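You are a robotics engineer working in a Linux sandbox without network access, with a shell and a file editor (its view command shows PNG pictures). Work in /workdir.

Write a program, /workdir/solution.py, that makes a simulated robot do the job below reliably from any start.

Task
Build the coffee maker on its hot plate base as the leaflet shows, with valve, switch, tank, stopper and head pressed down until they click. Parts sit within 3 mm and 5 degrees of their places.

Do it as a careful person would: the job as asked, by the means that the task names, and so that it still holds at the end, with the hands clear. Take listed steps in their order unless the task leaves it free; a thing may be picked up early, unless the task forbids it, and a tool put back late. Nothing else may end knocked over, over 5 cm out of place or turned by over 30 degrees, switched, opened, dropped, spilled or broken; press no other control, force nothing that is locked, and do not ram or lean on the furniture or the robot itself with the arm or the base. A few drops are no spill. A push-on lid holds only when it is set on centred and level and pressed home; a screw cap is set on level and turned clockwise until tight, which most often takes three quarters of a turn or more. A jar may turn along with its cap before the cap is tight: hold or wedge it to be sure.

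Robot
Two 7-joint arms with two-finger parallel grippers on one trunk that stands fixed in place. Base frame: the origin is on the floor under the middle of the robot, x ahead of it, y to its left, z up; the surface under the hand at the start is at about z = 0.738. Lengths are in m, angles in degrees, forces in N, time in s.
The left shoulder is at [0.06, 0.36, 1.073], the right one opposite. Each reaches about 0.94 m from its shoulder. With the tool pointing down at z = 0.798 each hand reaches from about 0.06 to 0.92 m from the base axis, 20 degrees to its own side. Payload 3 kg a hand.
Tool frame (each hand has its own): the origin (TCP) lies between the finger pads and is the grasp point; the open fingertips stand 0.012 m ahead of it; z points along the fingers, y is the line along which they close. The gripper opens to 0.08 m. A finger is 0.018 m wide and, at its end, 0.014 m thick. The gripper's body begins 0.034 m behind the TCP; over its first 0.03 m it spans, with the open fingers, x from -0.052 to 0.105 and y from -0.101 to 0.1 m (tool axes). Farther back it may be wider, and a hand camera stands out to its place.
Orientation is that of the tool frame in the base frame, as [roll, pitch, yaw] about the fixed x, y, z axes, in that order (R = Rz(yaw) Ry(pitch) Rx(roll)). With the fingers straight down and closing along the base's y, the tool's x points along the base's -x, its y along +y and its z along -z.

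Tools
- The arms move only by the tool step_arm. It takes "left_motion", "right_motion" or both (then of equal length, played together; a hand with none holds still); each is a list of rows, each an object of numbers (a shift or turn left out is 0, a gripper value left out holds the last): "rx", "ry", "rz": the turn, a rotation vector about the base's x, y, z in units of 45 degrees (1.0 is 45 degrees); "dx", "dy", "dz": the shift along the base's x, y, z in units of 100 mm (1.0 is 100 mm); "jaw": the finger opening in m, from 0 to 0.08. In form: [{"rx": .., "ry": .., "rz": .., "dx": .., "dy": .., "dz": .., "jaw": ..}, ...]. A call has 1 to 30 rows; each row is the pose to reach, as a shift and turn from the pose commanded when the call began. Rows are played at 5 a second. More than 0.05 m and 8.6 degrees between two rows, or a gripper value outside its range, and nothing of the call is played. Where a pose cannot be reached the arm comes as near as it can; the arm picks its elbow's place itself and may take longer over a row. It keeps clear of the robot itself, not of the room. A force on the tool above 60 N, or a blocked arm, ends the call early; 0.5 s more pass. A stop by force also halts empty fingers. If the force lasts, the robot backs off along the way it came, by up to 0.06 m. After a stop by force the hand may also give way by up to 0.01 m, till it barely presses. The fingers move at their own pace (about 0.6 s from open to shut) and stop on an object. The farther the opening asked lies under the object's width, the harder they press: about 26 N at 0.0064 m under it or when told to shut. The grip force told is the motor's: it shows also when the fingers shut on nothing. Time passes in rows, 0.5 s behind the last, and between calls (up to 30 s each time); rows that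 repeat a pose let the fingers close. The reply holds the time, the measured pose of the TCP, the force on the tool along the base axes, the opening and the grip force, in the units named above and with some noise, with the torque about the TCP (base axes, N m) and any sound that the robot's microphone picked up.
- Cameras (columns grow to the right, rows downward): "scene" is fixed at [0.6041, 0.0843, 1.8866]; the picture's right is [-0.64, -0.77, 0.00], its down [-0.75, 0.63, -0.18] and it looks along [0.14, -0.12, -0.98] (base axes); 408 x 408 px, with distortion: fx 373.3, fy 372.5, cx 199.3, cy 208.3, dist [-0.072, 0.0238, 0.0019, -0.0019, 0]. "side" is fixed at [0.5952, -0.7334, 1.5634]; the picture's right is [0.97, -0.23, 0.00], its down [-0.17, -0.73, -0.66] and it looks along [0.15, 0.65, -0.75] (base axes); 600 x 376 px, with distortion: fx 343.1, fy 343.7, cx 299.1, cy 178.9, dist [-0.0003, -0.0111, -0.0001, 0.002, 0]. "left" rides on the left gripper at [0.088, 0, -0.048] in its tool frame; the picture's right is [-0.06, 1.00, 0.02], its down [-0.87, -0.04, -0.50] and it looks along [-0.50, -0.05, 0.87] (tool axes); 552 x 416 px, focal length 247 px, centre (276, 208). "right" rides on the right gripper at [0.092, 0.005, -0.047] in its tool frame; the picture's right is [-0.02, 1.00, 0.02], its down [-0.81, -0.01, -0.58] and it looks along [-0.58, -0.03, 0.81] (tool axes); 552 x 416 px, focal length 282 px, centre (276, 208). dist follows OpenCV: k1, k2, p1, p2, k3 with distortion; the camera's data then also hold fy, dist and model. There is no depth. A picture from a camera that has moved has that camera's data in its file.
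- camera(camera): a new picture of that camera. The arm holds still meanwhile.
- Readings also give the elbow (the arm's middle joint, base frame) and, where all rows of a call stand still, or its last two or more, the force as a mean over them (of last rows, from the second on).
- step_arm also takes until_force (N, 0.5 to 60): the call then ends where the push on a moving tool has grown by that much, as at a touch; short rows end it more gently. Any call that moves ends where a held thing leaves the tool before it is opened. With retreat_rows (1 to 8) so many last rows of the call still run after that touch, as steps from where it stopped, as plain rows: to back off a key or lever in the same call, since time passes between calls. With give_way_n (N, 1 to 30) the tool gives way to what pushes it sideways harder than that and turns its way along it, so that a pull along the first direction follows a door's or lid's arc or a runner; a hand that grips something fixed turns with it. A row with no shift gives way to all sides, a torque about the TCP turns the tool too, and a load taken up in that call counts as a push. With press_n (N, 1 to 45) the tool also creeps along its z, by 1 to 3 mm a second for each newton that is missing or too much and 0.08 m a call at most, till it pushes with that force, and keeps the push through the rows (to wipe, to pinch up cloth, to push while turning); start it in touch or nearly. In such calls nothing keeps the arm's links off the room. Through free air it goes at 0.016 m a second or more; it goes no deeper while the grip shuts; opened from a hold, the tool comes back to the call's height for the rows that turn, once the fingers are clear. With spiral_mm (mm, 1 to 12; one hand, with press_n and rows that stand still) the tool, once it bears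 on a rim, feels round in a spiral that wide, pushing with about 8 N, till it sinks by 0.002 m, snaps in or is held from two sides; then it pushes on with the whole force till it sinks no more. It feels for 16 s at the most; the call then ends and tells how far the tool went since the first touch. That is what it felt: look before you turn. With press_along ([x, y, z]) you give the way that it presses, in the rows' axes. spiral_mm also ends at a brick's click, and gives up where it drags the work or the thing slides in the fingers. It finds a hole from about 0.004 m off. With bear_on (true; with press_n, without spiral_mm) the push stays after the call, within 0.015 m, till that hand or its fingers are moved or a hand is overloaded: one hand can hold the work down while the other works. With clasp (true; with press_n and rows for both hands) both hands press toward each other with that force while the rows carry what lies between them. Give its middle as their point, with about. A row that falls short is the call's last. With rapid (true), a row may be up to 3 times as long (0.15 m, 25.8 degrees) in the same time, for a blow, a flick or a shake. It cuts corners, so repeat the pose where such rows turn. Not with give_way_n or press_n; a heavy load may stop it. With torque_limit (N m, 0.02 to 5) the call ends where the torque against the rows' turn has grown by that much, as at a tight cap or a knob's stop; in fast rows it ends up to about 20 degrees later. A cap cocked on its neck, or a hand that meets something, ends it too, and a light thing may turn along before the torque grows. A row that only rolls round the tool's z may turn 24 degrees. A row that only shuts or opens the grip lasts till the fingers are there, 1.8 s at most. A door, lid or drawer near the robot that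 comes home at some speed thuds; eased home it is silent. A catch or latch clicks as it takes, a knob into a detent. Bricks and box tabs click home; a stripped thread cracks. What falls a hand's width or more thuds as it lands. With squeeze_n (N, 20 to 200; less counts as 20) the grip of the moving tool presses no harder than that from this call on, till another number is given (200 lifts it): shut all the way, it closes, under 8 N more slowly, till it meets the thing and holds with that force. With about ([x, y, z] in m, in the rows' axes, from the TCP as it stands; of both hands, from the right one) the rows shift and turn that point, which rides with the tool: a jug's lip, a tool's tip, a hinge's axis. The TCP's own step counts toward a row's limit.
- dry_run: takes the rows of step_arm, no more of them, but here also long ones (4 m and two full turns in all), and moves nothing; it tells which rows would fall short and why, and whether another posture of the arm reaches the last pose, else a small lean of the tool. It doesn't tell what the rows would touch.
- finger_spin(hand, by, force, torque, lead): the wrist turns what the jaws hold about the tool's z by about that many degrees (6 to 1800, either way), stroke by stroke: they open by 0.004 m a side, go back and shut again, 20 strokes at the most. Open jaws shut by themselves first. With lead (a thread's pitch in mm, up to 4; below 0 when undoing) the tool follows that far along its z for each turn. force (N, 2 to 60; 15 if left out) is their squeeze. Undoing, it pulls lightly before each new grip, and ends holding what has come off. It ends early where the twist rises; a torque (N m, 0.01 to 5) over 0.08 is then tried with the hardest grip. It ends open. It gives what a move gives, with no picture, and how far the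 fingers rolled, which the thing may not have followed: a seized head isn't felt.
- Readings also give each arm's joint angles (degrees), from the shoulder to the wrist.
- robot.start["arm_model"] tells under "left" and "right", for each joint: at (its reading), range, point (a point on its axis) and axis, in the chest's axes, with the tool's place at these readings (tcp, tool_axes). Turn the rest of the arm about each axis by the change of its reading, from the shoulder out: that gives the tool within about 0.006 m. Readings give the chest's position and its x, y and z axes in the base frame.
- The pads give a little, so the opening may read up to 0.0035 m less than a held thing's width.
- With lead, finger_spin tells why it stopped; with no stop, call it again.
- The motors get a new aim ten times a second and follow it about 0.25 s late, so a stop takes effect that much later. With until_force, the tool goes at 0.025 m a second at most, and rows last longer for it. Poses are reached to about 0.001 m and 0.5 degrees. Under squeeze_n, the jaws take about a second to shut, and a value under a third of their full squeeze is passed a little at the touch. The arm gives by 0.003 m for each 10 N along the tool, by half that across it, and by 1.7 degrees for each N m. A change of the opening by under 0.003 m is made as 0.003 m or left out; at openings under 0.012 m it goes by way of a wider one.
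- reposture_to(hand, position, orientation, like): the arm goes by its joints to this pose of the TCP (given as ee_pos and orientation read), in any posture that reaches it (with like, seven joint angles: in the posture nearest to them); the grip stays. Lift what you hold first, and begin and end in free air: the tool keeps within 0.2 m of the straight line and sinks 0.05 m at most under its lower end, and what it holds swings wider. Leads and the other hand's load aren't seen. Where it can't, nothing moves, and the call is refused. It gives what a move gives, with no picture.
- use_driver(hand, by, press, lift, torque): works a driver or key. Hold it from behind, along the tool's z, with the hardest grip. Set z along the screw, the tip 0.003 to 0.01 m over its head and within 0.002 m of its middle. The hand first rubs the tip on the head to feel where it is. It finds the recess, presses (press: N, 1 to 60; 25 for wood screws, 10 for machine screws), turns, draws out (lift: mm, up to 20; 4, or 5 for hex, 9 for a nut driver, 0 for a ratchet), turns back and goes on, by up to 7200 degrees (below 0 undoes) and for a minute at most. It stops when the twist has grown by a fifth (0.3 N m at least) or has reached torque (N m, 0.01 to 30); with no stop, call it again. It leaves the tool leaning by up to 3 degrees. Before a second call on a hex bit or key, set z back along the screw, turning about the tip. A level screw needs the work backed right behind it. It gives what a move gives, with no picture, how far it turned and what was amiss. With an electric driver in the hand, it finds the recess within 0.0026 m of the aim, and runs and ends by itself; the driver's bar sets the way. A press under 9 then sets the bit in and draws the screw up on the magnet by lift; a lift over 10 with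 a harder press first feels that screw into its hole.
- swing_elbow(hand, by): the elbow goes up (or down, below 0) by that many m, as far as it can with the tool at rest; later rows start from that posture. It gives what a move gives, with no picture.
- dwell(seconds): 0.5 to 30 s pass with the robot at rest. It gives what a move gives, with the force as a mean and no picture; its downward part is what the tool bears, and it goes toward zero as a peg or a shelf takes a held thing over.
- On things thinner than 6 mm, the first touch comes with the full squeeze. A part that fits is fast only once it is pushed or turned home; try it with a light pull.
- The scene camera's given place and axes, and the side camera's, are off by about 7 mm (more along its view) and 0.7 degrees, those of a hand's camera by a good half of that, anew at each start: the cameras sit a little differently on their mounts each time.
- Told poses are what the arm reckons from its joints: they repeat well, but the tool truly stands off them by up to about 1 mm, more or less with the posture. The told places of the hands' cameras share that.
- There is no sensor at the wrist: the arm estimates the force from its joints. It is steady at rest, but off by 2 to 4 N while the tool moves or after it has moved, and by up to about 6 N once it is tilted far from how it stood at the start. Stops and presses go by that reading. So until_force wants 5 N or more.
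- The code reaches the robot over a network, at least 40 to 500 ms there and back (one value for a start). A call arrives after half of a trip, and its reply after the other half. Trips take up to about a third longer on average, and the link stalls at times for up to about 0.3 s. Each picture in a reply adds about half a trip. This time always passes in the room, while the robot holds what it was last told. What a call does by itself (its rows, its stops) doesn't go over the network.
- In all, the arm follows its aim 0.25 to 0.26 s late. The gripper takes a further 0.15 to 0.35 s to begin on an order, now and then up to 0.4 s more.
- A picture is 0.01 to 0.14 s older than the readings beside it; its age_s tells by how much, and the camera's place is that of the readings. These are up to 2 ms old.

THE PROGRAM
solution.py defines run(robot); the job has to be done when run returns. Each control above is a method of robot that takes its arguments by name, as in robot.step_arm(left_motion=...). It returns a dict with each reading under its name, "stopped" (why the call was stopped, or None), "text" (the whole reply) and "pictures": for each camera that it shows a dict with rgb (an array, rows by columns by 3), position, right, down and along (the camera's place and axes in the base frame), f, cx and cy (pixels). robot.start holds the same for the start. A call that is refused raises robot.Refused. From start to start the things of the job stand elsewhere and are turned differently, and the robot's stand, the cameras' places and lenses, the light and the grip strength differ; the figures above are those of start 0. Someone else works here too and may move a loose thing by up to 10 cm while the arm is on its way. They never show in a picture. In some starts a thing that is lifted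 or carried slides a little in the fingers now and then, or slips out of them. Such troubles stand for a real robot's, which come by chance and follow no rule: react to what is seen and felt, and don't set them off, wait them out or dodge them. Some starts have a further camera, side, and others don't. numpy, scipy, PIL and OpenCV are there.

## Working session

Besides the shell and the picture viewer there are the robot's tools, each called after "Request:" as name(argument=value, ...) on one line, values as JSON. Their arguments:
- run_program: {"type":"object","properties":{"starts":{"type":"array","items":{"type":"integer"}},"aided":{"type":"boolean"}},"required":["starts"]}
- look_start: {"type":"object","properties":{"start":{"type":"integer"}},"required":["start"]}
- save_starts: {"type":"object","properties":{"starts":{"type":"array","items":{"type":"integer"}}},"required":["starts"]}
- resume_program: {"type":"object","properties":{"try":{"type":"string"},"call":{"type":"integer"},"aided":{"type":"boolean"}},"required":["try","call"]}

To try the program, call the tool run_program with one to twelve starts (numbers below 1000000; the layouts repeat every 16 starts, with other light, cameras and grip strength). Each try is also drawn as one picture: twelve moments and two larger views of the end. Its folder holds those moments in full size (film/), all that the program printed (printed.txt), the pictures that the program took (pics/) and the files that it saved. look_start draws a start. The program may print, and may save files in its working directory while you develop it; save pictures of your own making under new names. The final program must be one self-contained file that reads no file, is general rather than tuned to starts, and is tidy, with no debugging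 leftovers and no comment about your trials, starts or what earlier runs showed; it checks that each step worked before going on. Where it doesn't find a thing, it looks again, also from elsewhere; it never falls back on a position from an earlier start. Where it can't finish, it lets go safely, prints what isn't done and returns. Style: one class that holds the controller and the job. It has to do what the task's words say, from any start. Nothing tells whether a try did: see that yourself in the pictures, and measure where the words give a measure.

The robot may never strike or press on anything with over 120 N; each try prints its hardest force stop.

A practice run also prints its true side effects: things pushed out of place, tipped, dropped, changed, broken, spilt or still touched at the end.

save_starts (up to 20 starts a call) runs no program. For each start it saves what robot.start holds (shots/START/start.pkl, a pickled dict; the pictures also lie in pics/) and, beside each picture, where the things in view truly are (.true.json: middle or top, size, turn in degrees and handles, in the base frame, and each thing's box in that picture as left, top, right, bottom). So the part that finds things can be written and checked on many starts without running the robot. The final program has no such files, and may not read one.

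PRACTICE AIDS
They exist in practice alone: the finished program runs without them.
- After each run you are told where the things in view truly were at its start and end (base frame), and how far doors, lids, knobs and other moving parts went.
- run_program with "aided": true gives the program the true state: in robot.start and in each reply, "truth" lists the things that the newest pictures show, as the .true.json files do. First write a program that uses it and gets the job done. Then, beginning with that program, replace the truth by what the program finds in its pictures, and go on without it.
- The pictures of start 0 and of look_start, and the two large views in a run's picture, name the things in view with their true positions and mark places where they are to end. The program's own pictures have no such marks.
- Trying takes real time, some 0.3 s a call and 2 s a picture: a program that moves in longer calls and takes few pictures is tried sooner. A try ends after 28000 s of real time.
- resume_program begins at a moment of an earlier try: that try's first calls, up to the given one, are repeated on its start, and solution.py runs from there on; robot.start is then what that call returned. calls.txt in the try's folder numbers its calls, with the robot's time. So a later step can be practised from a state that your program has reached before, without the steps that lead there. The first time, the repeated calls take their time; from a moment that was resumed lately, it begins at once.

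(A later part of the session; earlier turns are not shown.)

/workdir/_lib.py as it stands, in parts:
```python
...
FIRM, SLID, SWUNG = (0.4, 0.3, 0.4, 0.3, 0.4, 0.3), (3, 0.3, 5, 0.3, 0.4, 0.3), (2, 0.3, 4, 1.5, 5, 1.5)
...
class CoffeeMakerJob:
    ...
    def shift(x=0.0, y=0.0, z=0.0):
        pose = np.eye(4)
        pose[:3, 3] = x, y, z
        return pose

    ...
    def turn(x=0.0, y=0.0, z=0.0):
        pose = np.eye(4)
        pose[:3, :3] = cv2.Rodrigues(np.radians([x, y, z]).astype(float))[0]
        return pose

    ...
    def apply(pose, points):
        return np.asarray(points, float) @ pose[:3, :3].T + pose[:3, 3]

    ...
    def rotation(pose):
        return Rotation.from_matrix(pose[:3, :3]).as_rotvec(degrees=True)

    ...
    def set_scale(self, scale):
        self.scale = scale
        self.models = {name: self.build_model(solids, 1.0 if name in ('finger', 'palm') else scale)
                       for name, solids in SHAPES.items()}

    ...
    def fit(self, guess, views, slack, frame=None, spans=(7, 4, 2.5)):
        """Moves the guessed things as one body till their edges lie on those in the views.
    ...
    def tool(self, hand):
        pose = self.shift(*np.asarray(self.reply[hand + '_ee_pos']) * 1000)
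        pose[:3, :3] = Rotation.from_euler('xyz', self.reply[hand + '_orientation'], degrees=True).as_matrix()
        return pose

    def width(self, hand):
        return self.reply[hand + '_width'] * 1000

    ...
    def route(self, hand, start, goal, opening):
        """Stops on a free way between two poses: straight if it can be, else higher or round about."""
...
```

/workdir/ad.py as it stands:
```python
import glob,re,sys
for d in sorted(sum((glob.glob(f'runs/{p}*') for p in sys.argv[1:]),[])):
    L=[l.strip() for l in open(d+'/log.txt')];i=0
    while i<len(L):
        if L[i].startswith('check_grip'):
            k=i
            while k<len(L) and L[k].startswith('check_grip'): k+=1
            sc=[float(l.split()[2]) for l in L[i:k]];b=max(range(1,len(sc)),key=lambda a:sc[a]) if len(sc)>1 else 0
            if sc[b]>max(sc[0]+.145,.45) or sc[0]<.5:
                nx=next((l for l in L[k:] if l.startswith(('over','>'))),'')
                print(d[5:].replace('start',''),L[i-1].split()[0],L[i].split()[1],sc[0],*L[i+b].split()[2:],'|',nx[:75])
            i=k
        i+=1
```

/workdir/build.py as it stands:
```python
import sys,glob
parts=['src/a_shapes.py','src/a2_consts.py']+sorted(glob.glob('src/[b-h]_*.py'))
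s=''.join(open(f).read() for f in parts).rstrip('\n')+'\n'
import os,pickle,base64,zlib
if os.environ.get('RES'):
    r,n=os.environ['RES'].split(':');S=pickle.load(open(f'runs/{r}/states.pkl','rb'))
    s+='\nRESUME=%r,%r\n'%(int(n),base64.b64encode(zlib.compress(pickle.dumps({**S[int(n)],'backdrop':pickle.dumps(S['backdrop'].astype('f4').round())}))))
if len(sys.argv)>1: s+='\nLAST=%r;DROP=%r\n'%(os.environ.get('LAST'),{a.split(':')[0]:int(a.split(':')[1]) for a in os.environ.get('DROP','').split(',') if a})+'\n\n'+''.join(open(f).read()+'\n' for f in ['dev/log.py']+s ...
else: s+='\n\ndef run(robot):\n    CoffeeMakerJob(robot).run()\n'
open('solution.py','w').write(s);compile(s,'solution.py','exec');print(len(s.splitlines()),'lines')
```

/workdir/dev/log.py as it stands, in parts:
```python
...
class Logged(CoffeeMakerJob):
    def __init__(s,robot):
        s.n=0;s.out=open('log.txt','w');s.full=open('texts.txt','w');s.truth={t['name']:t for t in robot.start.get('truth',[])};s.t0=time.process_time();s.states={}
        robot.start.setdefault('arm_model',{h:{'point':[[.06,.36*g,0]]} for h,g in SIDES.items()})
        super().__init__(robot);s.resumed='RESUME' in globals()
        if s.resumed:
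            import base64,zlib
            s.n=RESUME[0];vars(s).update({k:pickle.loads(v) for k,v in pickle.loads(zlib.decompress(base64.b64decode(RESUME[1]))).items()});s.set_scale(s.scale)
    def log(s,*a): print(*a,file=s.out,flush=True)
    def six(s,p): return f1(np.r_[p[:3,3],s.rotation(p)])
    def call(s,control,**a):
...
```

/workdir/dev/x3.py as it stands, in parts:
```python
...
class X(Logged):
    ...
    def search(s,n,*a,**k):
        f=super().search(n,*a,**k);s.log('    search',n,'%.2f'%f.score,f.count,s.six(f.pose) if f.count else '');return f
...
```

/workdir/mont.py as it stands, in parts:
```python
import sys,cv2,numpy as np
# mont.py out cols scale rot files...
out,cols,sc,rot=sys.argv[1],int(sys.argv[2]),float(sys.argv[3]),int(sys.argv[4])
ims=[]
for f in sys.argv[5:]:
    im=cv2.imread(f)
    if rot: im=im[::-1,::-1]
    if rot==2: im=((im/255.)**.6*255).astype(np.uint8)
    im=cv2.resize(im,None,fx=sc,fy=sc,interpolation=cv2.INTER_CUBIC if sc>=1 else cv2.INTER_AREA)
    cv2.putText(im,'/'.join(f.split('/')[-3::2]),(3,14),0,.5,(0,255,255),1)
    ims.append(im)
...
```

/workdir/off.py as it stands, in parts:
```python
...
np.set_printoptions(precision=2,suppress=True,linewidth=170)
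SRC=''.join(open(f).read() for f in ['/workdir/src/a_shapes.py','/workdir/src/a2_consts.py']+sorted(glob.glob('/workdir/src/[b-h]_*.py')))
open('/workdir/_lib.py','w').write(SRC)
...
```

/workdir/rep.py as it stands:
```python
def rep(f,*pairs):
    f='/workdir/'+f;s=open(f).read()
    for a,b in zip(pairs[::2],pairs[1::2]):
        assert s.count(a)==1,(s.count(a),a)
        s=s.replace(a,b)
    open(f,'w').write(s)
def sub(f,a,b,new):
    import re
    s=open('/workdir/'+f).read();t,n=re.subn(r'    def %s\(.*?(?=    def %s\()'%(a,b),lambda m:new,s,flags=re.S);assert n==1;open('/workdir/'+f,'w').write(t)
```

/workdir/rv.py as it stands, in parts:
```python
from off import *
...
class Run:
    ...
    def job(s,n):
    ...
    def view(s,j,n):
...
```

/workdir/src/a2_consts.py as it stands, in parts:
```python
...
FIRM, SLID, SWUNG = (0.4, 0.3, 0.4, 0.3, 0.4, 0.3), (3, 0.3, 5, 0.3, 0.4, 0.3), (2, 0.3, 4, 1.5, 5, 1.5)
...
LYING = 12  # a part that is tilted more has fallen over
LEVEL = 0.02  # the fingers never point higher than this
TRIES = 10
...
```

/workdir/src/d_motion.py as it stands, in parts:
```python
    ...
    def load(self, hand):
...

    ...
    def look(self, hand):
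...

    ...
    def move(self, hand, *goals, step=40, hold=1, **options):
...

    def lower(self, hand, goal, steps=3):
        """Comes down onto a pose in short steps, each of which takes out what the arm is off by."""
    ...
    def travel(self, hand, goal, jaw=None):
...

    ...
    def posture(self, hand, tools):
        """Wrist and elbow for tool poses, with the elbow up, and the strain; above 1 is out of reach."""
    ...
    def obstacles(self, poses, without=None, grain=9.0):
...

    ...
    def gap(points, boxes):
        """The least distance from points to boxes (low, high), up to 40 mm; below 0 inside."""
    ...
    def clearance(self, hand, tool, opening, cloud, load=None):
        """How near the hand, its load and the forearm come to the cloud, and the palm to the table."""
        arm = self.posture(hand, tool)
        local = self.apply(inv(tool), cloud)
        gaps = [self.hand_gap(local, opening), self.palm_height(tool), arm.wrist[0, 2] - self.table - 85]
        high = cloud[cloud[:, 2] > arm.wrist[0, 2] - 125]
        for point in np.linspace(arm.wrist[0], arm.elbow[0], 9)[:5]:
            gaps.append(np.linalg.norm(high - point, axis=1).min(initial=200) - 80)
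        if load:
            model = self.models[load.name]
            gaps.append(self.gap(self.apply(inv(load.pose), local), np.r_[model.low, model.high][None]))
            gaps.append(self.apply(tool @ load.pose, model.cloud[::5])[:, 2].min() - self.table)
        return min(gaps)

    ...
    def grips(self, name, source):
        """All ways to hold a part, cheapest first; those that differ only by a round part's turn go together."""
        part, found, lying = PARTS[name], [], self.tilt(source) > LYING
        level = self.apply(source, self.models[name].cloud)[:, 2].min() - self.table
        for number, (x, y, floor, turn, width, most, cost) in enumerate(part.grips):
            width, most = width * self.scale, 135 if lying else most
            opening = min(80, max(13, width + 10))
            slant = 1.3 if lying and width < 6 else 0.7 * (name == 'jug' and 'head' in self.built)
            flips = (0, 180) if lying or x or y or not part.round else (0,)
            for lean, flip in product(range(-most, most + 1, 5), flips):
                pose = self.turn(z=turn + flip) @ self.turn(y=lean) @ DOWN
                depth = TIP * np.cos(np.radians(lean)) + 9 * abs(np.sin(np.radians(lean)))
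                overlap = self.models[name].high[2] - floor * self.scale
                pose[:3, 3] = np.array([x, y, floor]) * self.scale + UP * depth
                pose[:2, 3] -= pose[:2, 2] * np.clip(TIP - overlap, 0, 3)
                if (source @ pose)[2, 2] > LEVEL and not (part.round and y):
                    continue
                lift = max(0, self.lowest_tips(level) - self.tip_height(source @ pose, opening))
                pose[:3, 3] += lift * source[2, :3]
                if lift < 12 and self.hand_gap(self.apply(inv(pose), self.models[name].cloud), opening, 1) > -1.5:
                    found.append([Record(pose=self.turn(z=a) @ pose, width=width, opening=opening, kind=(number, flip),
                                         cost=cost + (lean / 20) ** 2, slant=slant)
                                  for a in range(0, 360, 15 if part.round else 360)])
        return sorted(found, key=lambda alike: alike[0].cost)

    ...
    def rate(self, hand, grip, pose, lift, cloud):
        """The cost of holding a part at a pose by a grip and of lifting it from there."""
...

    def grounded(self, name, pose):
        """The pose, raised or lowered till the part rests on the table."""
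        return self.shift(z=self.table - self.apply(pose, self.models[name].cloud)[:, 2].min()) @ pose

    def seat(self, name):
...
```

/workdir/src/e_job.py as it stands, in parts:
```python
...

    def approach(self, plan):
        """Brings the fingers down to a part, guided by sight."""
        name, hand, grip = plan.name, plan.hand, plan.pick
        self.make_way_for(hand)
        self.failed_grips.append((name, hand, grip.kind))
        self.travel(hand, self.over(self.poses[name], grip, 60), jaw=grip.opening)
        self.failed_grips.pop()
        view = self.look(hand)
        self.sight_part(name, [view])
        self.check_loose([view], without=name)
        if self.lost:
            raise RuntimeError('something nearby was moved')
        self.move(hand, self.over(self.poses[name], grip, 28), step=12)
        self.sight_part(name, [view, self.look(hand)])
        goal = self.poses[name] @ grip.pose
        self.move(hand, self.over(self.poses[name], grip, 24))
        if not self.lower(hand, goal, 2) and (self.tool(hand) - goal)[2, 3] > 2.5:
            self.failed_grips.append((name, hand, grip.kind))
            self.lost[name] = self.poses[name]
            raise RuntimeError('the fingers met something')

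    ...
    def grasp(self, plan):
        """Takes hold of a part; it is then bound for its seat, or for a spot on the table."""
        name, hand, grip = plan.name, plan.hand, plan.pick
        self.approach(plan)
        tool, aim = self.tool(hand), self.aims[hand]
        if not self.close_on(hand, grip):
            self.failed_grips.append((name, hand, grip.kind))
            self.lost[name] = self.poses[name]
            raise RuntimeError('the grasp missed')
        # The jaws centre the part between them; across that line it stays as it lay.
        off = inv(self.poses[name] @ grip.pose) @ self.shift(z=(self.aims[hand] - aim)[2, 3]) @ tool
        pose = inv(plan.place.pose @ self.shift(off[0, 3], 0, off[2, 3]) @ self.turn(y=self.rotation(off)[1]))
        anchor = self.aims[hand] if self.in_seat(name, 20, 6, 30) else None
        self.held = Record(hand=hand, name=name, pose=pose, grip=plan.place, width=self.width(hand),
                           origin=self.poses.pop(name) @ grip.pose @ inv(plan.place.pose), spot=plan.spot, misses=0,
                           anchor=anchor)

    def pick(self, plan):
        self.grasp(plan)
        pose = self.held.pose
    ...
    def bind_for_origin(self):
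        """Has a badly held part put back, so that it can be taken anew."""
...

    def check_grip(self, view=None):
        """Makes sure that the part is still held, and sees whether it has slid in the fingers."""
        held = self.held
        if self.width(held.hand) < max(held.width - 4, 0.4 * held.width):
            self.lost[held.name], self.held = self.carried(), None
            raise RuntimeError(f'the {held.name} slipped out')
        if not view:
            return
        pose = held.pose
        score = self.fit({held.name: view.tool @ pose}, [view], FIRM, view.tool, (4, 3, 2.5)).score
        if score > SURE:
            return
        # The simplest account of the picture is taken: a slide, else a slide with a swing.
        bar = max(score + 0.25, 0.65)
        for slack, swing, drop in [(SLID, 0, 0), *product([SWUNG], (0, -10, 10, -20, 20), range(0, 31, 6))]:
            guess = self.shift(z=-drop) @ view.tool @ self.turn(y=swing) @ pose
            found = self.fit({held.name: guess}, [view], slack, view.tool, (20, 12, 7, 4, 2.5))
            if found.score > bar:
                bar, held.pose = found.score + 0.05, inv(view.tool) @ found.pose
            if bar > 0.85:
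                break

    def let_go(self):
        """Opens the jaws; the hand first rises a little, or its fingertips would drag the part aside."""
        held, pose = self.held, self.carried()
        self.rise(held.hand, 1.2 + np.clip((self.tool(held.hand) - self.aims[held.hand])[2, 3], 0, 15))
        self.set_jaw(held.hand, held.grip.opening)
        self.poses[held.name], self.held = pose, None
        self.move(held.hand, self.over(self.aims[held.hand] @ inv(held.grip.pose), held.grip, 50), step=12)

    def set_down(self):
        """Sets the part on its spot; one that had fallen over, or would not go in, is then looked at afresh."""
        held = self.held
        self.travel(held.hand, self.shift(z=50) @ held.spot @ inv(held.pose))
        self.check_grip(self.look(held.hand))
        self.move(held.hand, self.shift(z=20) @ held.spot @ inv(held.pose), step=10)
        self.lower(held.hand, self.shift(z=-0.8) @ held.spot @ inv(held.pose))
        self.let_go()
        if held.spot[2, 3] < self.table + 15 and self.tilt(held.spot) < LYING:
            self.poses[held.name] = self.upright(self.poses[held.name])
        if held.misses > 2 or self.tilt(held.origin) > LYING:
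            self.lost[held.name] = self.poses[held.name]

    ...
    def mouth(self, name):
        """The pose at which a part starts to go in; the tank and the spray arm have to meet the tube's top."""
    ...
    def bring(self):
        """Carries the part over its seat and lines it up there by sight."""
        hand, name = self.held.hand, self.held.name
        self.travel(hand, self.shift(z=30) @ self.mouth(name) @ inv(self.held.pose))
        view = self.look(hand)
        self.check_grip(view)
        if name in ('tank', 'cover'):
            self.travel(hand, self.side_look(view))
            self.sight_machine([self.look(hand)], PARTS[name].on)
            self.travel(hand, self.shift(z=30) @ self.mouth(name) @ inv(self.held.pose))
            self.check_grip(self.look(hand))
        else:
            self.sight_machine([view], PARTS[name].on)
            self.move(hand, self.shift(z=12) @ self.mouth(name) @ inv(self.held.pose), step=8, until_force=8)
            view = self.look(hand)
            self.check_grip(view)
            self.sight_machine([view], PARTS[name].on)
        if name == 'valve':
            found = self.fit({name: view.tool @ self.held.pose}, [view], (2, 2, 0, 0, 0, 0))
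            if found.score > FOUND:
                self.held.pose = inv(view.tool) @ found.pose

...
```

Request:
resume_program(try="045_start160", call=355, aided=true)

```text
start 160: the program ran to its end; ended at 655 s after 14 calls; force stops 0; side effects: cm jug on the floor; cm stopper on the floor; cm arm is still touched; picture: runs/046_start160/film.png
truly, at the start (base frame, m): hot plate base middle [0.697, -0.018, 0.758], turned -119.0 degrees; riser tube middle [0.888, -0.022, 0.838], turned -94.0 degrees; steel jug middle [0.799, -0.245, 0.783], turned -102.0 degrees; filter cone middle [0.679, -0.442, 0.766], turned -107.0 degrees; mesh filter middle [0.793, -0.401, 0.764], turned -62.0 degrees; spray arm middle [0.595, -0.197, 0.746], turned -93.0 degrees; top cover middle [0.684, 0.353, 0.751], turned -107.0 degrees; inlet valve middle [0.646, 0.185, 0.757], turned -94.0 degrees; rocker switch middle [0.741, -0.187, 0.752], turned -115.0 degrees; water tank middle [0.813, 0.187, 0.813], turned -71.0 degrees; jug stopper middle [0.67, -0.276, 0.749], turned -114.0 degrees; brew head middle [0.862, 0.367, 0.761], turned -83.0 degrees; leaflet middle [1.025, -0.294, 0.875], turned -86.0 degrees
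truly, at the end (base frame, m): hot plate base middle [0.695, -0.018, 0.758], turned -119.0 degrees; riser tube middle [0.728, 0.042, 0.852], turned -18.0 degrees; steel jug middle [0.618, -0.263, 0.803], turned 111.0 degrees; filter cone middle [0.676, -0.05, 0.91], turned -109.0 degrees; mesh filter middle [0.675, -0.051, 0.912], turned -125.0 degrees; spray arm middle [0.7, -0.009, 0.99], turned -121.0 degrees; top cover middle [0.684, 0.353, 0.751], turned -107.0 degrees; inlet valve middle [0.697, 0.055, 0.771], turned -94.0 degrees; rocker switch middle [0.608, -0.062, 0.769], turned -119.0 degrees; water tank middle [0.726, 0.039, 0.845], turned -119.0 degrees; jug stopper middle [0.626, -0.264, 0.752], turned 103.0 degrees; brew head middle [0.695, -0.016, 0.935], turned -120.0 degrees
0 [ 597. -168.  870.] [0.8 0.6 0.1] [-0.12, 0.29, -0.1] [-4.4, 21.3, 22.1, 126.8, 12.9, 28.9, -81.6]
3 [ 597. -168.  956.] [ 0.   0.1 -1. ] [-0.13, 0.15, 0.14] [-6.0, 11.1, 23.5, 125.4, 15.0, 40.0, -80.7]
6 [ 597. -167. 1014.] [ 0.1  0.6 -2. ] [-0.22, 0.16, -0.16] [-6.6, 5.6, 23.6, 122.7, 15.9, 47.9, -80.0]
9 [ 622. -113. 1014.] [ 0.3 -0.1  0.2] [-0.08, 0.04, -0.1] [-1.8, 11.7, 24.0, 116.2, 10.5, 45.0, -63.6]
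12 [ 661.  -34. 1014.] [-2.4 -4.8  1.5] [-0.43, 0.15, 0.17] [8.0, 22.2, 21.1, 102.2, 1.3, 45.5, -39.0]
15 [ 680.   -2. 1010.] [-5.6 -3.7  3.6] [-0.38, 0.15, -0.12] [12.2, 27.6, 19.3, 94.6, -1.7, 46.7, -31.3]
18 [717.  19. 993.] [-0.3  1.7  0. ] [-0.26, 0.24, 0.12] [14.4, 36.3, 18.2, 83.4, -3.5, 48.8, -31.1]
```

```bash
cd /workdir && ls runs/046_start160/pics/*.png | tail -8; python3 mont.py pics/m.png 3 0.7 0 $(ls runs/046_start160/pics/*right.png | sort -V | tail -6)
```

```text
runs/046_start160/pics/401_right.png
runs/046_start160/pics/403_right.png
runs/046_start160/pics/405_right.png
runs/046_start160/pics/407_right.png
runs/046_start160/pics/409_right.png
runs/046_start160/pics/411_right.png
runs/046_start160/pics/413_right.png
```

View /workdir/pics/m.png

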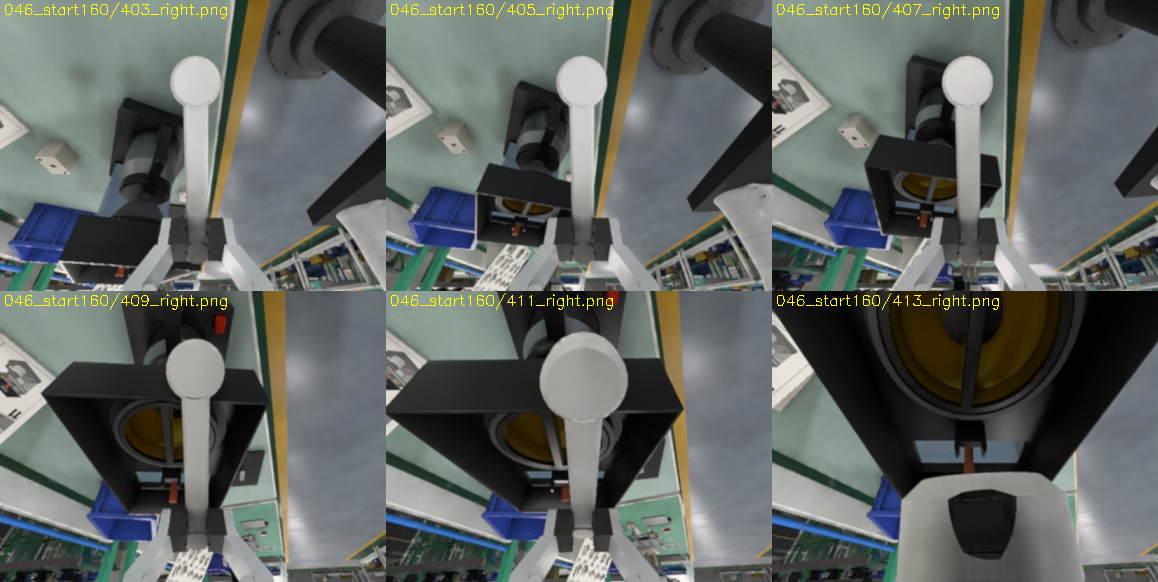

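```bash
cd /workdir && export OMP_NUM_THREADS=1; grep cam runs/046_start160/log.txt | tr '\n' ' '; python3 rv.py 046_start160 1 2 359 361 363 365
```

```text
  #357 cam right    #359 cam right    #361 cam right    #363 cam right    #365 cam right    #367 cam right    #369 cam right  
```

View /workdir/pics/m.png

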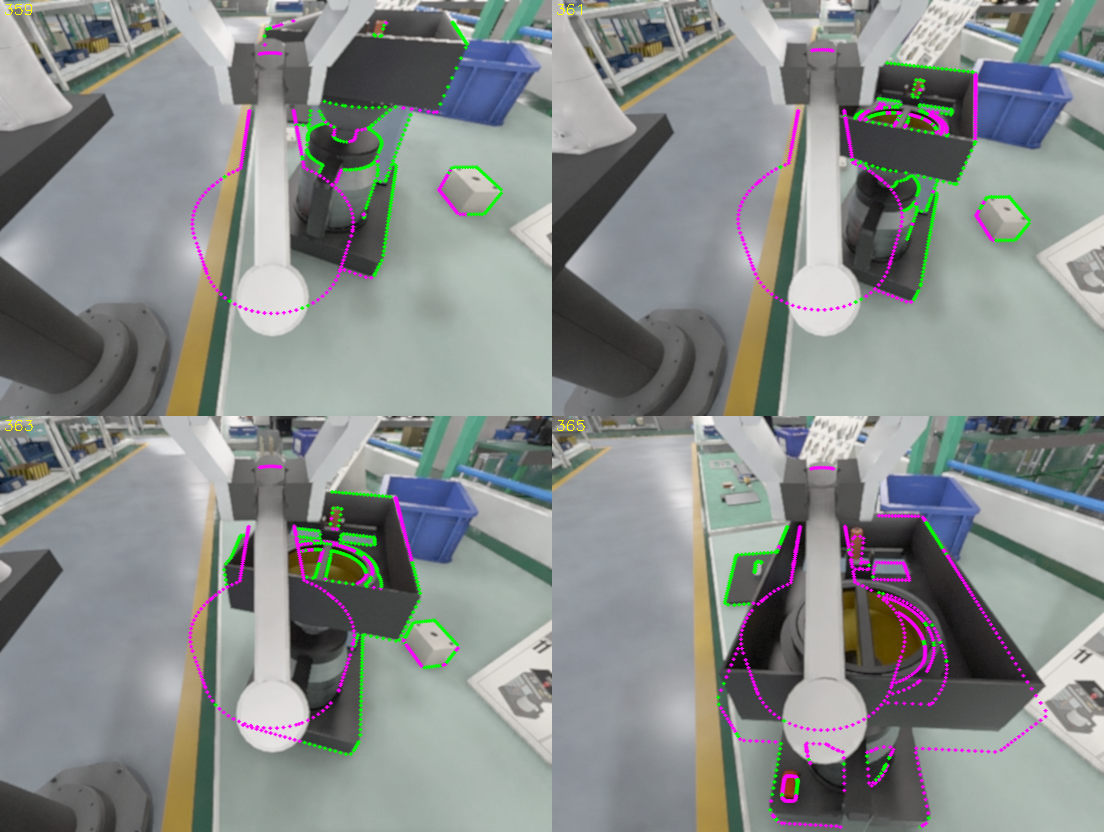

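```bash
cd /workdir && export OMP_NUM_THREADS=1; cat > t34.py <<'E'
from rv import *
import time
R=Run(sys.argv[1])
for n in map(int,sys.argv[2:]):
    j=R.job(n);v=R.view(j,n);pose=j.held.pose;out=[];t=time.time()
    for sw in range(-90,91,10):
      for drop in (0,6):
        f=j.fit({j.held.name:j.shift(z=-drop)@v.tool@j.turn(y=sw)@pose},[v],SWUNG,v.tool,(20,12,7,4,2.5))
        d=inv(v.tool)@f.pose@inv(pose);out.append((round(f.score,2),f.count,sw,drop,d[:3,3].round(1),j.rotation(d).round(1)))
    for o in sorted(out,key=lambda o:-o[0])[:6]: print(n,*o)
    print(time.time()-t)
E
python3 t34.py 046_start160 357 361; python3 t34.py 045_start160 358 362; python3 ad.py 0 2>&1 | tail -40
```

```text
357 0.9 198 -40 6 [ 6.1 -0.   7. ] [  0.1 -33.8   0.1]
357 0.9 195 -30 0 [ 5.2 -0.   8.6] [  0.1 -32.    0.1]
357 0.89 198 -50 0 [ 6.5 -0.   5.6] [  0.1 -34.9   0.1]
357 0.89 201 -40 0 [ 6.  -0.   6.6] [  0.  -33.8   0.1]
357 0.89 199 -30 6 [ 4.8 -0.  10.1] [  0.1 -31.    0.1]
357 0.88 203 -60 6 [8.8 0.  1.5] [  0.  -38.7   0. ]
1.6303119659423828
361 0.93 201 -60 6 [7.7 0.  5.3] [  0.3 -39.7   0.1]
361 0.93 204 -50 6 [5.9 0.  8.5] [  0.  -36.8   0. ]
361 0.93 202 -40 0 [5.5 0.  8.3] [  0.  -36.    0.1]
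361 0.93 204 -40 6 [5.6 0.  8.7] [  0.  -36.1   0.1]
361 0.93 201 -30 6 [5.  0.  8.8] [ -0.  -35.1   0. ]
361 0.91 202 -50 0 [6.2 0.  7.2] [  0.1 -37.3   0.1]
1.6053175926208496
358 1.0 37 -10 6 [ 1.1 -0.   2.5] [ 0.3  1.7 -0.1]
358 1.0 36 0 0 [0.1 0.  0.1] [ 0.2  0.1 -0.1]
358 1.0 35 0 6 [ 1.9 -0.   4.2] [ 0.2  3.  -0.1]
358 0.37 92 -10 0 [ 1.3 -0.   2.6] [ 0.1 -0.  -0. ]
358 0.26 42 10 6 [1.6 0.  6.9] [-0.1  6.3 -0.4]
358 0.2 35 80 0 [-1.1 -0.1 -5.4] [ 0.2 80.1 -0.3]
1.6007788181304932
362 0.88 35 0 0 [ 0.  -0.   0.2] [ 0.1  0.2 -0.2]
362 0.23 82 -10 0 [-0.2 -0.  -1.7] [-0.  -5.4 -0.2]
362 0.23 61 0 6 [2.5 1.5 4.9] [-0.5  1.5 -1.2]
362 0.14 50 10 6 [2.5 1.6 6.5] [-0.1  8.6 -0.3]
362 0.13 164 -20 0 [-0.  -0.   1.4] [ -0.1 -22.6  -0.4]
362 0.12 45 20 6 [3.2 1.6 7.3] [ 0.  21.8 -0.2]
1.57456374168396
Traceback (most recent call last):
  File "/workdir/ad.py", line 3, in <module>
    L=[l.strip() for l in open(d+'/log.txt')];i=0
                          ~~~~^^^^^^^^^^^^^^
FileNotFoundError: [Errno 2] No such file or directory: 'runs/002_start10/log.txt'
```

```bash
cd /workdir && cat ad.py; for p in 016 018 019 020 028 036 038 042 044 045; do python3 ad.py $p 2>/dev/null; done | cut -c1-150 | tail -30; grep -h "slipped out" runs/0{16,18,19,20,28,36,38,42,44,45}*/log.txt | awk '{print $4}' | sort | uniq -c
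```

```text
import glob,re,sys
for d in sorted(sum((glob.glob(f'runs/{p}*') for p in sys.argv[1:]),[])):
    L=[l.strip() for l in open(d+'/log.txt')];i=0
    while i<len(L):
        if L[i].startswith('check_grip'):
            k=i
            while k<len(L) and L[k].startswith('check_grip'): k+=1
            sc=[float(l.split()[2]) for l in L[i:k]];b=max(range(1,len(sc)),key=lambda a:sc[a]) if len(sc)>1 else 0
            if sc[b]>max(sc[0]+.145,.45) or sc[0]<.5:
                nx=next((l for l in L[k:] if l.startswith(('over','>'))),'')
                print(d[5:].replace('start',''),L[i-1].split()[0],L[i].split()[1],sc[0],*L[i+b].split()[2:],'|',nx[:75])
            i=k
        i+=1
028_128 #155 tank 0.18 0.95 320 [3.9 0.1 3.4 0.4 -0.1 -0.1] | > 164 pick tank left 4 [0.0 -36.5 139.4 7.9 -7.9 89.8]
036_144 #191 jug 0.49 0.65 163 [1.6 0.1 1.2 -0.1 7.6 0.2] | over [0.1 0.1 6.6 0.3 -0.3 0.1] true [-0.1 -0.4 5.9 1.0 0.0]
036_144 #288 cone 0.42 0.86 112 [0.7 0.2 1.9 0.1 0.0 0.0] | over [-0.3 -0.1 43.3 -0.1 -0.1 0.1] true [-0.6 0.5 42.6 1.0 0.0]
036_145 #188 jug 0.45 0.82 257 [-1.7 0.2 0.4 -0.2 -9.6 -0.9] | over [-0.5 -0.1 7.1 0.1 0.1 -0.2] true [0.1 1.2 6.6 1.0 1.0]
036_145 #327 mesh 0.14 0.89 342 [-0.2 -0.0 7.0 0.0 0.0 0.0] | > 334 pick mesh left 8 [0.0 0.0 49.0 0.0 -10.0 0.0]
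036_145 #402 cover 0.12 0.98 241 [-1.2 -0.1 6.8 0.0 0.0 -0.0] | over [-0.3 0.1 9.3 0.1 0.1 -0.1] true [-1.0 -0.2 9.9 0.0 0.0]
036_146 #207 jug 0.26 0.81 178 [-1.7 0.1 0.4 0.1 0.1 -2.3] | over [-0.1 0.1 6.5 0.1 0.1 -0.1] true [-1.5 0.8 5.4 1.0 3.0]
036_146 #446 mesh 0.13 0.78 328 [-0.4 0.0 7.6 0.1 0.8 -0.1] | over [-0.4 0.1 53.4 -0.3 -0.0 -0.0] true [-0.5 1.6 52.8 1.0 0.0]
036_146 #507 cover 0.18 0.97 170 [0.6 -0.0 3.3 0.0 0.0 -0.1] | over [-0.2 -0.2 9.3 -0.1 0.0 -0.1] true [-0.5 1.2 10.0 0.0 1.0]
036_152 #288 cone 0.43 0.95 183 [-0.5 0.1 2.9 -0.2 -0.1 0.1] | over [-0.4 0.6 44.5 0.1 0.3 0.0] true [-0.6 0.3 46.2 2.0 0.0]
036_152 #420 cover 0.46 0.81 253 [-0.0 -0.1 1.3 0.1 -0.2 -0.2] | over [0.1 0.3 9.2 0.1 0.0 0.1] true [1.2 0.0 11.4 0.0 0.0]
036_154 #170 jug 0.43 0.51 151 [0.3 0.1 1.6 -0.1 -0.0 -0.1] | over [-0.7 -0.6 7.6 -0.1 0.4 0.2] true [-1.1 -1.0 8.6 1.0 1.0]
036_154 #172 jug 0.36 0.54 146 [1.0 0.0 2.2 0.2 6.5 0.1] | over [-0.7 -0.6 7.6 -0.1 0.4 0.2] true [-1.1 -1.0 8.6 1.0 1.0]
038_154 #170 jug 0.45 0.54 145 [1.5 -0.1 2.1 -0.0 16.4 0.3] | over [0.4 0.9 6.8 0.3 -0.3 -0.1] true [-0.1 -0.0 7.6 1.0 0.0]
038_154 #172 jug 0.46 0.56 148 [0.7 -0.0 2.1 0.1 -2.6 0.1] | over [0.4 0.9 6.8 0.3 -0.3 -0.1] true [-0.1 -0.0 7.6 1.0 0.0]
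038_154 #348 arm 0.31 0.81 211 [1.5 -0.0 9.2 0.1 -16.5 -0.1] | > 359 pick arm right 6 [-31.9 0.0 13.5 7.9 -0.0 179.8]
038_201 #366 arm 0.29 0.67 46 [-3.0 0.0 -6.1 0.6 6.0 -1.0] | > 376 pick arm left 5 [-31.0 0.0 12.8 0.0 0.0 0.0]
038_201 #387 arm 0.34 0.70 46 [-1.4 -0.1 1.0 0.5 5.3 -0.3] | over [0.6 -0.5 12.9 -0.1 -0.0 -0.2] true [-2.1 -0.5 10.5 5.0 -1.0]
038_202 #150 tank 0.06 0.32 105 [-0.4 0.0 -3.2 -0.8 -3.7 0.2] | > 157 review tank [-0.3 -0.2 1.5 0.1 0.1 0.3] true [0.3 0.3 1.8 0.0 0.0] Fa
038_202 #191 jug 0.47 0.67 140 [1.2 -0.0 1.6 0.4 6.6 -0.0] | over [0.7 0.2 6.5 -0.0 0.0 0.2] true [0.7 -0.0 6.4 0.0 0.0]
042_209 #170 jug 0.48 0.85 182 [-4.6 -0.0 -4.5 0.2 10.9 -1.8] | over [-0.4 0.1 7.6 0.1 0.4 -0.1] true [-0.3 0.3 6.5 1.0 1.0]
042_209 #265 cone 0.08 1.00 116 [-2.1 0.1 -1.7 0.1 0.0 -0.0] | over [0.1 -0.0 44.2 -0.1 0.0 -0.0] true [0.0 0.2 42.1 1.0 0.0]
044_210 #171 jug 0.54 0.88 98 [-2.6 0.2 1.0 -0.0 0.1 0.0] | over [0.5 0.2 6.9 -0.2 -0.1 -0.3] true [1.1 1.7 6.3 0.0 4.0]
045_160 #197 jug 0.44 0.58 101 [0.8 -0.0 1.5 0.3 -2.6 0.3] | over [0.1 0.2 7.1 0.2 0.0 0.1] true [0.4 -1.2 7.0 0.0 0.0]
045_160 #199 jug 0.35 0.53 96 [1.4 -0.0 1.4 0.3 6.8 0.2] | over [0.1 0.2 7.1 0.2 0.0 0.1] true [0.4 -1.2 7.0 0.0 0.0]
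045_160 #358 arm 0.04 1.00 36 [0.6 0.0 -1.9 0.7 3.0 1.0] | > 358 TROUBLE arm the base is not where it was
045_160 #403 arm 0.01 0.99 73 [1.5 -0.4 3.4 -0.2 -0.0 -0.6] | over [0.4 -2.7 14.0 -0.2 -0.3 -0.6] true [-0.7 -2.6 12.6 1.0 -1.0]
045_161 #161 jug 0.48 0.91 216 [-2.5 -0.0 1.5 0.2 -0.1 -2.1] | over [-0.5 0.4 6.8 0.0 0.0 0.1] true [-0.7 -0.7 5.5 1.0 1.0]
045_161 #292 cone 0.2 0.90 165 [-2.3 0.2 -1.2 0.1 0.1 -0.0] | over [-0.3 -0.3 43.9 -0.1 0.1 0.1] true [-0.0 0.2 42.0 0.0 0.0]
045_166 #47 switch 0.47 1.00 43 [-2.4 0.1 0.2 -0.0 0.1 0.0] | over [1.0 -1.0 17.7 0.0 0.2 -0.1] true [2.1 -0.2 18.7 1.0 0.0]
      2 jug
      1 mesh
      1 tank
      1 valve
```

```bash
cd /workdir && cp -r src src_bak6 && python3 - <<'E'
from rep import *
rep('src/d_motion.py','''            model = self.models[load.name]
            gaps.append(self.gap(self.apply(inv(load.pose), local), np.r_[model.low, model.high][None]))
''','''            model, sag = self.models[load.name], -load.sag * (tool @ load.pose)[2, :3]
            box = np.r_[model.low + np.minimum(sag, 0), model.high + np.maximum(sag, 0)]
            gaps.append(self.gap(self.apply(inv(load.pose), local), box[None]))
''',
'''        """How near the hand, its load and the forearm come to the cloud, and the palm to the table."""''',
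'''        """How near the hand, the forearm and the load, even if it sags, come to the cloud; and to the table."""''',
'''    def grounded(self, name, pose):
        """The pose, raised or lowered till the part rests on the table."""
        return self.shift(z=self.table - self.apply(pose, self.models[name].cloud)[:, 2].min()) @ pose
''','''    def bottom(self, name, pose):
        return self.apply(pose, self.models[name].cloud)[:, 2].min()

    def grounded(self, name, pose):
        """The pose, raised or lowered till the part rests on the table."""
        return self.shift(z=self.table - self.bottom(name, pose)) @ pose
''',
'''        level = self.apply(source, self.models[name].cloud)[:, 2].min() - self.table
''','''        level = self.bottom(name, source) - self.table
''')
rep('src/e_job.py','''    def approach(self, plan):
''','''    def droop(self):
        """The angles through which the part's own weight may swing it in the fingers."""
        tool, centre = self.tool(self.held.hand), self.apply(self.held.pose, self.models[self.held.name].centre)
        most = min(range(-90, 91, 10), key=lambda a: self.apply(tool @ self.turn(y=a), centre)[2] + abs(a) / 10)
        return np.linspace(0, most, abs(most) // 10 + 1)

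    def approach(self, plan):
''',
'''                           anchor=anchor)
''','''                           anchor=anchor)
        bottoms = [self.bottom(name, tool @ self.turn(y=swing) @ pose) for swing in self.droop()]
        self.held.sag = bottoms[0] - min(bottoms)
''',
'''        bar = max(score + 0.25, 0.65)
        for slack, swing, drop in [(SLID, 0, 0), *product([SWUNG], (0, -10, 10, -20, 20), range(0, 31, 6))]:
''','''        bar, swings = max(score + 0.25, 0.65), (0, -10, 10, -20, 20, *self.droop()[3:])
        for slack, swing, drop in [(SLID, 0, 0), *product([SWUNG], swings, range(0, 31, 6))]:
''',
'''            if bar > 0.85:
                break

''','''            if bar > 0.85:
                break
        if np.linalg.norm(self.rotation(held.pose @ inv(pose))) > ASKEW:
            self.bind_for_origin()
            raise RuntimeError(f'the {held.name} has swung in the fingers')

    def carry(self, place):
        """Takes the part to a pose in the air and looks at it; one that may swing is first looked at higher up."""
        hand = self.held.hand
        for height in np.arange(self.held.sag, 15, -10):
            above = self.shift(z=height) @ place @ inv(self.held.pose)
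            if self.posture(hand, above).strain[0] < 1:
                self.travel(hand, above)
                self.check_grip(self.look(hand))
                break
        self.travel(hand, place @ inv(self.held.pose))
        view = self.look(hand)
        self.check_grip(view)
        return view

''',
'''    def set_down(self):
''','''    def landing(self):
        """The part's pose on its spot; one that has swung is turned back as far as there is room for the hand."""
        held, cloud = self.held, self.obstacles(self.poses, grain=3.0)
        grip = Record(pose=inv(held.pose), opening=held.grip.opening, slant=0)
        for swing in np.linspace(0, self.rotation(held.pose @ held.grip.pose)[1], 7):
            pose = held.spot @ grip.pose @ self.turn(y=swing) @ held.pose
            pose[2, 3] += self.bottom(held.name, held.spot) - self.bottom(held.name, pose)
            if self.rate(held.hand, grip, pose, 50, cloud) < np.inf:
                break
        return pose

    def set_down(self):
''',
'''        self.travel(held.hand, self.shift(z=50) @ held.spot @ inv(held.pose))
        self.check_grip(self.look(held.hand))
        self.move(held.hand, self.shift(z=20) @ held.spot @ inv(held.pose), step=10)
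        self.lower(held.hand, self.shift(z=-0.8) @ held.spot @ inv(held.pose))
''','''        self.carry(self.shift(z=50) @ self.landing())
        goal = self.landing() @ inv(held.pose)
        self.move(held.hand, self.shift(z=20) @ goal, step=10)
        self.lower(held.hand, self.shift(z=-0.8) @ goal)
''',
'''        self.travel(hand, self.shift(z=30) @ self.mouth(name) @ inv(self.held.pose))
        view = self.look(hand)
        self.check_grip(view)
        if name in''','''        view = self.carry(self.shift(z=30) @ self.mouth(name))
        if name in''',
'''            self.travel(hand, self.shift(z=30) @ self.mouth(name) @ inv(self.held.pose))
            self.check_grip(self.look(hand))
''','''            self.carry(self.shift(z=30) @ self.mouth(name))
''')
rep('src/a2_consts.py','''LEVEL = 0.02''','''ASKEW = 14  # a part that has swung more in the fingers is taken anew
LEVEL = 0.02''')
E
cat t24.py; grep -n "def mk" -A14 off.py
```

```text
# t24.py : replay the carrying routes of recorded runs with the current router
from rv import *
for r in sys.argv[1:]:
    R=Run(r);o=[];L=open(R.d+'/log.txt').read().splitlines();t=time.time()
    for i,l in enumerate(L):
        if ' pick ' in l and ' to ' not in l:
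            ns=[int(re.search(r'#(\d+)',x)[1]) for x in L[i:i+40] if "'squeeze_n': 200" in x]
            if not ns: continue
            j=R.job(ns[0]+3);j.backdrop=R.S['backdrop'];k=R.job(ns[0]+1)
            if not j.held: j=k;j.backdrop=R.S['backdrop']
            h=j.held.hand;start=k.aims[h];goal=j.shift(z=30)@j.mouth(j.held.name)@np.linalg.inv(j.held.pose)
            w=j.route(h,start,goal,j.width(h));P=np.array([start]+w)[:,:3,3];d=np.diff(P,axis=0)
            o.append('%s %d/%d x%d'%(j.held.name[:3],np.linalg.norm(d[:,:2],axis=1).sum(),np.abs(d[:,2]).sum(),P[:,0].min()))
    print(r[4:],' '.join(o),'%.1fs'%(time.time()-t))
9:def mk(scale=1.,table=738.):
10-    j=CoffeeMakerJob.__new__(CoffeeMakerJob);j.mounts={h:np.eye(4) for h in SIDES};j.table=table;j.poses={};j.failed_grips=[];j.lost={};j.backdrop=np.zeros((1,3));j.brackets={};j.held=None;j.shoulders={h:np.array([60,360*s,1073.]) for h,s in SIDES.items()};j.set_scale(scale);return j
11-def tscale(T):
12-    r=tl.truth(10);return sum(sum(T[n]['size']) for n in LONG.values())/sum(sum(r[n]['size']) for n in LONG.values())
13-def tposes(j,T):
14-    o={}
15-    for n,l in LONG.items():
16-        if l not in T: continue
17-        t=T[l];c=j.models[n].centre
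18-        o[n]=j.shift(*np.array(t['centre'])*1000)@j.turn(z=t['yaw'])@j.shift(-c[0],-c[1],-t['size'][2]*500)
19-    return o
20-def overlay(j,v,names,poses=None,k=2,crop=None,size=None):
21-    poses={**j.poses,**(poses or {})}
22-    im=((v.rgb/255)**.65*255).astype(np.uint8);o=np.zeros(2)
23-    if crop:
```

```bash
cd /workdir && export OMP_NUM_THREADS=1 && python3 build.py dev/x3.py && head -8 off.py && cat > t35.py <<'E'
from rv import *
for d in sorted(sum([glob.glob(f'runs/{p}*') for p in sys.argv[1:]],[])):
    R=Run(d[5:]);o=[];L=open(R.d+'/log.txt').read().splitlines();t=time.time()
    for x in L:
        if "'squeeze_n': 200" not in x: continue
        n=int(re.search(r'#(\d+)',x)[1]);j=R.job(n+2);j.backdrop=R.S['backdrop'];H=j.held
        if not H: continue
        h=H.hand;tool=j.tool(h);b=[j.bottom(H.name,tool@j.turn(y=a)@H.pose) for a in j.droop()];H.sag=b[0]-min(b)
        if H.sag<1: continue
        place=j.shift(z=30)@j.mouth(H.name) if H.spot is None else j.shift(z=50)@j.landing()
        txt='%s%s sw%d sag%d'%(H.name,'' if H.spot is None else '*',j.droop()[-1],H.sag);stops=[j.aims[h]]
        for z in np.arange(H.sag,15,-10):
            a=j.shift(z=z)@place@inv(H.pose)
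            if j.posture(h,a).strain[0]<1: stops.append(a);txt+=' up%d'%z;break
        stops.append(place@inv(H.pose))
        for a,b in zip(stops,stops[1:]):
            w=j.route(h,a,b,j.width(h))
            if w is None: txt+=' NONE';continue
            P=np.array([a]+w)[:,:3,3];e=np.diff(P,axis=0);txt+=' %d/%d'%(np.linalg.norm(e[:,:2],axis=1).sum(),np.abs(e[:,2]).sum())
        o.append(txt)
    print(d[14:],'; '.join(o),'%.1fs'%(time.time()-t))
E
timeout 550 python3 t35.py 036 045 028 020
```

```text
1887 lines
import glob,pickle,json,sys,time,numpy as np,cv2
import tl
np.set_printoptions(precision=2,suppress=True,linewidth=170)
SRC=''.join(open(f).read() for f in ['/workdir/src/a_shapes.py','/workdir/src/a2_consts.py']+sorted(glob.glob('/workdir/src/[b-h]_*.py')))
open('/workdir/_lib.py','w').write(SRC)
from _lib import *
import _lib
LONG=dict(base='hot plate base',tube='riser tube',jug='steel jug',cone='filter cone',mesh='mesh filter',arm='spray arm',cover='top cover',valve='inlet valve',switch='rocker switch',tank='water tank',stopper='jug stopper',head='brew head')
115  0.0s
116  0.0s
117  0.0s
118  0.0s
119  0.0s
130  0.0s
123 tank sw20 sag24 up24 152/218 0/24; jug sw30 sag37 up37 150/48 0/37; arm sw70 sag81 up61 379/305 0/61 1.3s
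124 tank* sw-30 sag30 up30 533/139 0/30; tank sw20 sag25 up25 280/217 0/25; jug sw30 sag37 up37 183/48 0/37; arm sw70 sag81 up81 298/285 0/81 1.7s
125 tank sw-30 sag28 up28 108/212 0/28; jug sw30 sag35 up35 364/114 0/35; arm sw70 sag78 up78 649/261 0/78 1.7s
126 tank sw-30 sag30 up30 131/221 0/30; jug* sw10 sag5 20/9; jug sw-10 sag6 194/69; arm* sw-70 sag80 up80 45/70 0/80; arm sw70 sag81 up81 556/272 0/81 1.6s
127 tank sw20 sag21 up21 176/203 0/21; jug sw30 sag35 up35 170/44 0/35; arm sw-70 sag78 up78 252/260 0/78 1.2s
128 jug* sw30 sag35 up35 13/25 0/35; tank* sw20 sag21 up21 2/27 0/21; tank sw30 sag28 up28 162/209 0/28 0.5s
144 jug* sw30 sag35 up35 32/25 0/35; tank sw20 sag23 up23 162/204 0/23; jug sw30 sag35 up35 240/43 0/35; arm sw-70 sag76 up76 227/303 0/76 1.2s
145 tank sw-30 sag29 up29 167/213 0/29; jug sw-10 sag5 146/70; arm sw70 sag78 up78 227/296 0/78 1.4s
146 tank sw20 sag23 up23 224/202 0/23; jug sw-10 sag4 167/72; arm sw-70 sag76 up76 282/303 0/76 1.6s
147 jug* sw30 sag35 up35 21/26 0/35; tank sw20 sag23 up23 206/204 0/23; jug sw30 sag35 up35 176/43 0/35; head* sw50 sag47 up47 105/38 0/47; arm sw-70 sag76 up76 299/303 0/76 1.4s
148 jug* sw30 sag34 up34 338/134 0/34; tank sw20 sag23 up23 220/202 0/23; jug sw30 sag34 up34 484/117 0/34; head* sw50 sag46 up46 680/443 0/46; arm sw70 sag75 up75 320/306 0/75 2.1s
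150 tank sw-30 sag29 up29 124/216 0/29; jug sw30 sag35 up35 255/113 0/35; arm sw-70 sag79 up79 268/294 0/79 1.2s
152 tank sw20 sag24 up24 201/215 0/24; jug sw30 sag36 up36 186/47 0/36; arm sw70 sag80 up80 640/271 0/80 1.8s
154 tank sw-30 sag30 up30 140/218 0/30; jug sw30 sag36 up36 201/46 0/36; arm sw-70 sag79 up79 263/291 0/79 1.2s
160 jug* sw30 sag35 up35 32/25 0/35; tank sw30 sag28 up28 167/208 0/28; jug sw30 sag35 up35 257/43 0/35; arm sw-70 sag75 up75 228/304 0/75 1.3s
161 tank sw-30 sag29 up29 164/214 0/29; jug sw-10 sag5 143/70; arm sw70 sag78 up78 267/296 0/78 1.3s
166 tank sw20 sag21 up21 149/208 0/21; jug sw30 sag36 up36 254/114 0/36; arm sw-70 sag79 up79 268/294 0/79 1.3s
```

```bash
cd /workdir && python3 - <<'E'
from rep import *
rep('dev/log.py',";s.set_scale(s.scale)\n",";s.set_scale(s.scale)\n            if s.held and not hasattr(s.held,'sag'): s.held.sag=75*(s.held.name=='arm')\n")
E
RES=045_start160:355 python3 build.py dev/x3.py
```

```text
1890 lines
```

Request:
resume_program(try="045_start160", call=355, aided=true)

```text
start 160: the program ran to its end; ended at 861 s after 131 calls; force stops 0; side effects: none; picture: runs/047_start160/film.png
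truly, at the start (base frame, m): hot plate base middle [0.697, -0.018, 0.758], turned -119.0 degrees; riser tube middle [0.888, -0.022, 0.838], turned -94.0 degrees; steel jug middle [0.799, -0.245, 0.783], turned -102.0 degrees; filter cone middle [0.679, -0.442, 0.766], turned -107.0 degrees; mesh filter middle [0.793, -0.401, 0.764], turned -62.0 degrees; spray arm middle [0.595, -0.197, 0.746], turned -93.0 degrees; top cover middle [0.684, 0.353, 0.751], turned -107.0 degrees; inlet valve middle [0.646, 0.185, 0.757], turned -94.0 degrees; rocker switch middle [0.741, -0.187, 0.752], turned -115.0 degrees; water tank middle [0.813, 0.187, 0.813], turned -71.0 degrees; jug stopper middle [0.67, -0.276, 0.749], turned -114.0 degrees; brew head middle [0.862, 0.367, 0.761], turned -83.0 degrees; leaflet middle [1.025, -0.294, 0.875], turned -86.0 degrees
truly, at the end (base frame, m): hot plate base middle [0.697, -0.018, 0.758], turned -118.0 degrees; riser tube middle [0.727, 0.039, 0.852], turned -15.0 degrees; steel jug middle [0.669, -0.068, 0.818], turned -118.0 degrees; filter cone middle [0.679, -0.051, 0.91], turned -106.0 degrees; mesh filter middle [0.679, -0.051, 0.912], turned -119.0 degrees; spray arm middle [0.701, -0.008, 0.946], turned -119.0 degrees; top cover middle [0.697, -0.017, 0.963], turned -118.0 degrees; rocker switch middle [0.611, -0.064, 0.769], turned -118.0 degrees; water tank middle [0.727, 0.039, 0.845], turned -118.0 degrees; jug stopper middle [0.678, -0.051, 0.866], turned -111.0 degrees; brew head middle [0.697, -0.016, 0.935], turned -118.0 degrees
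arm: the arm has swung in the fingers
The coffee maker is built.
```

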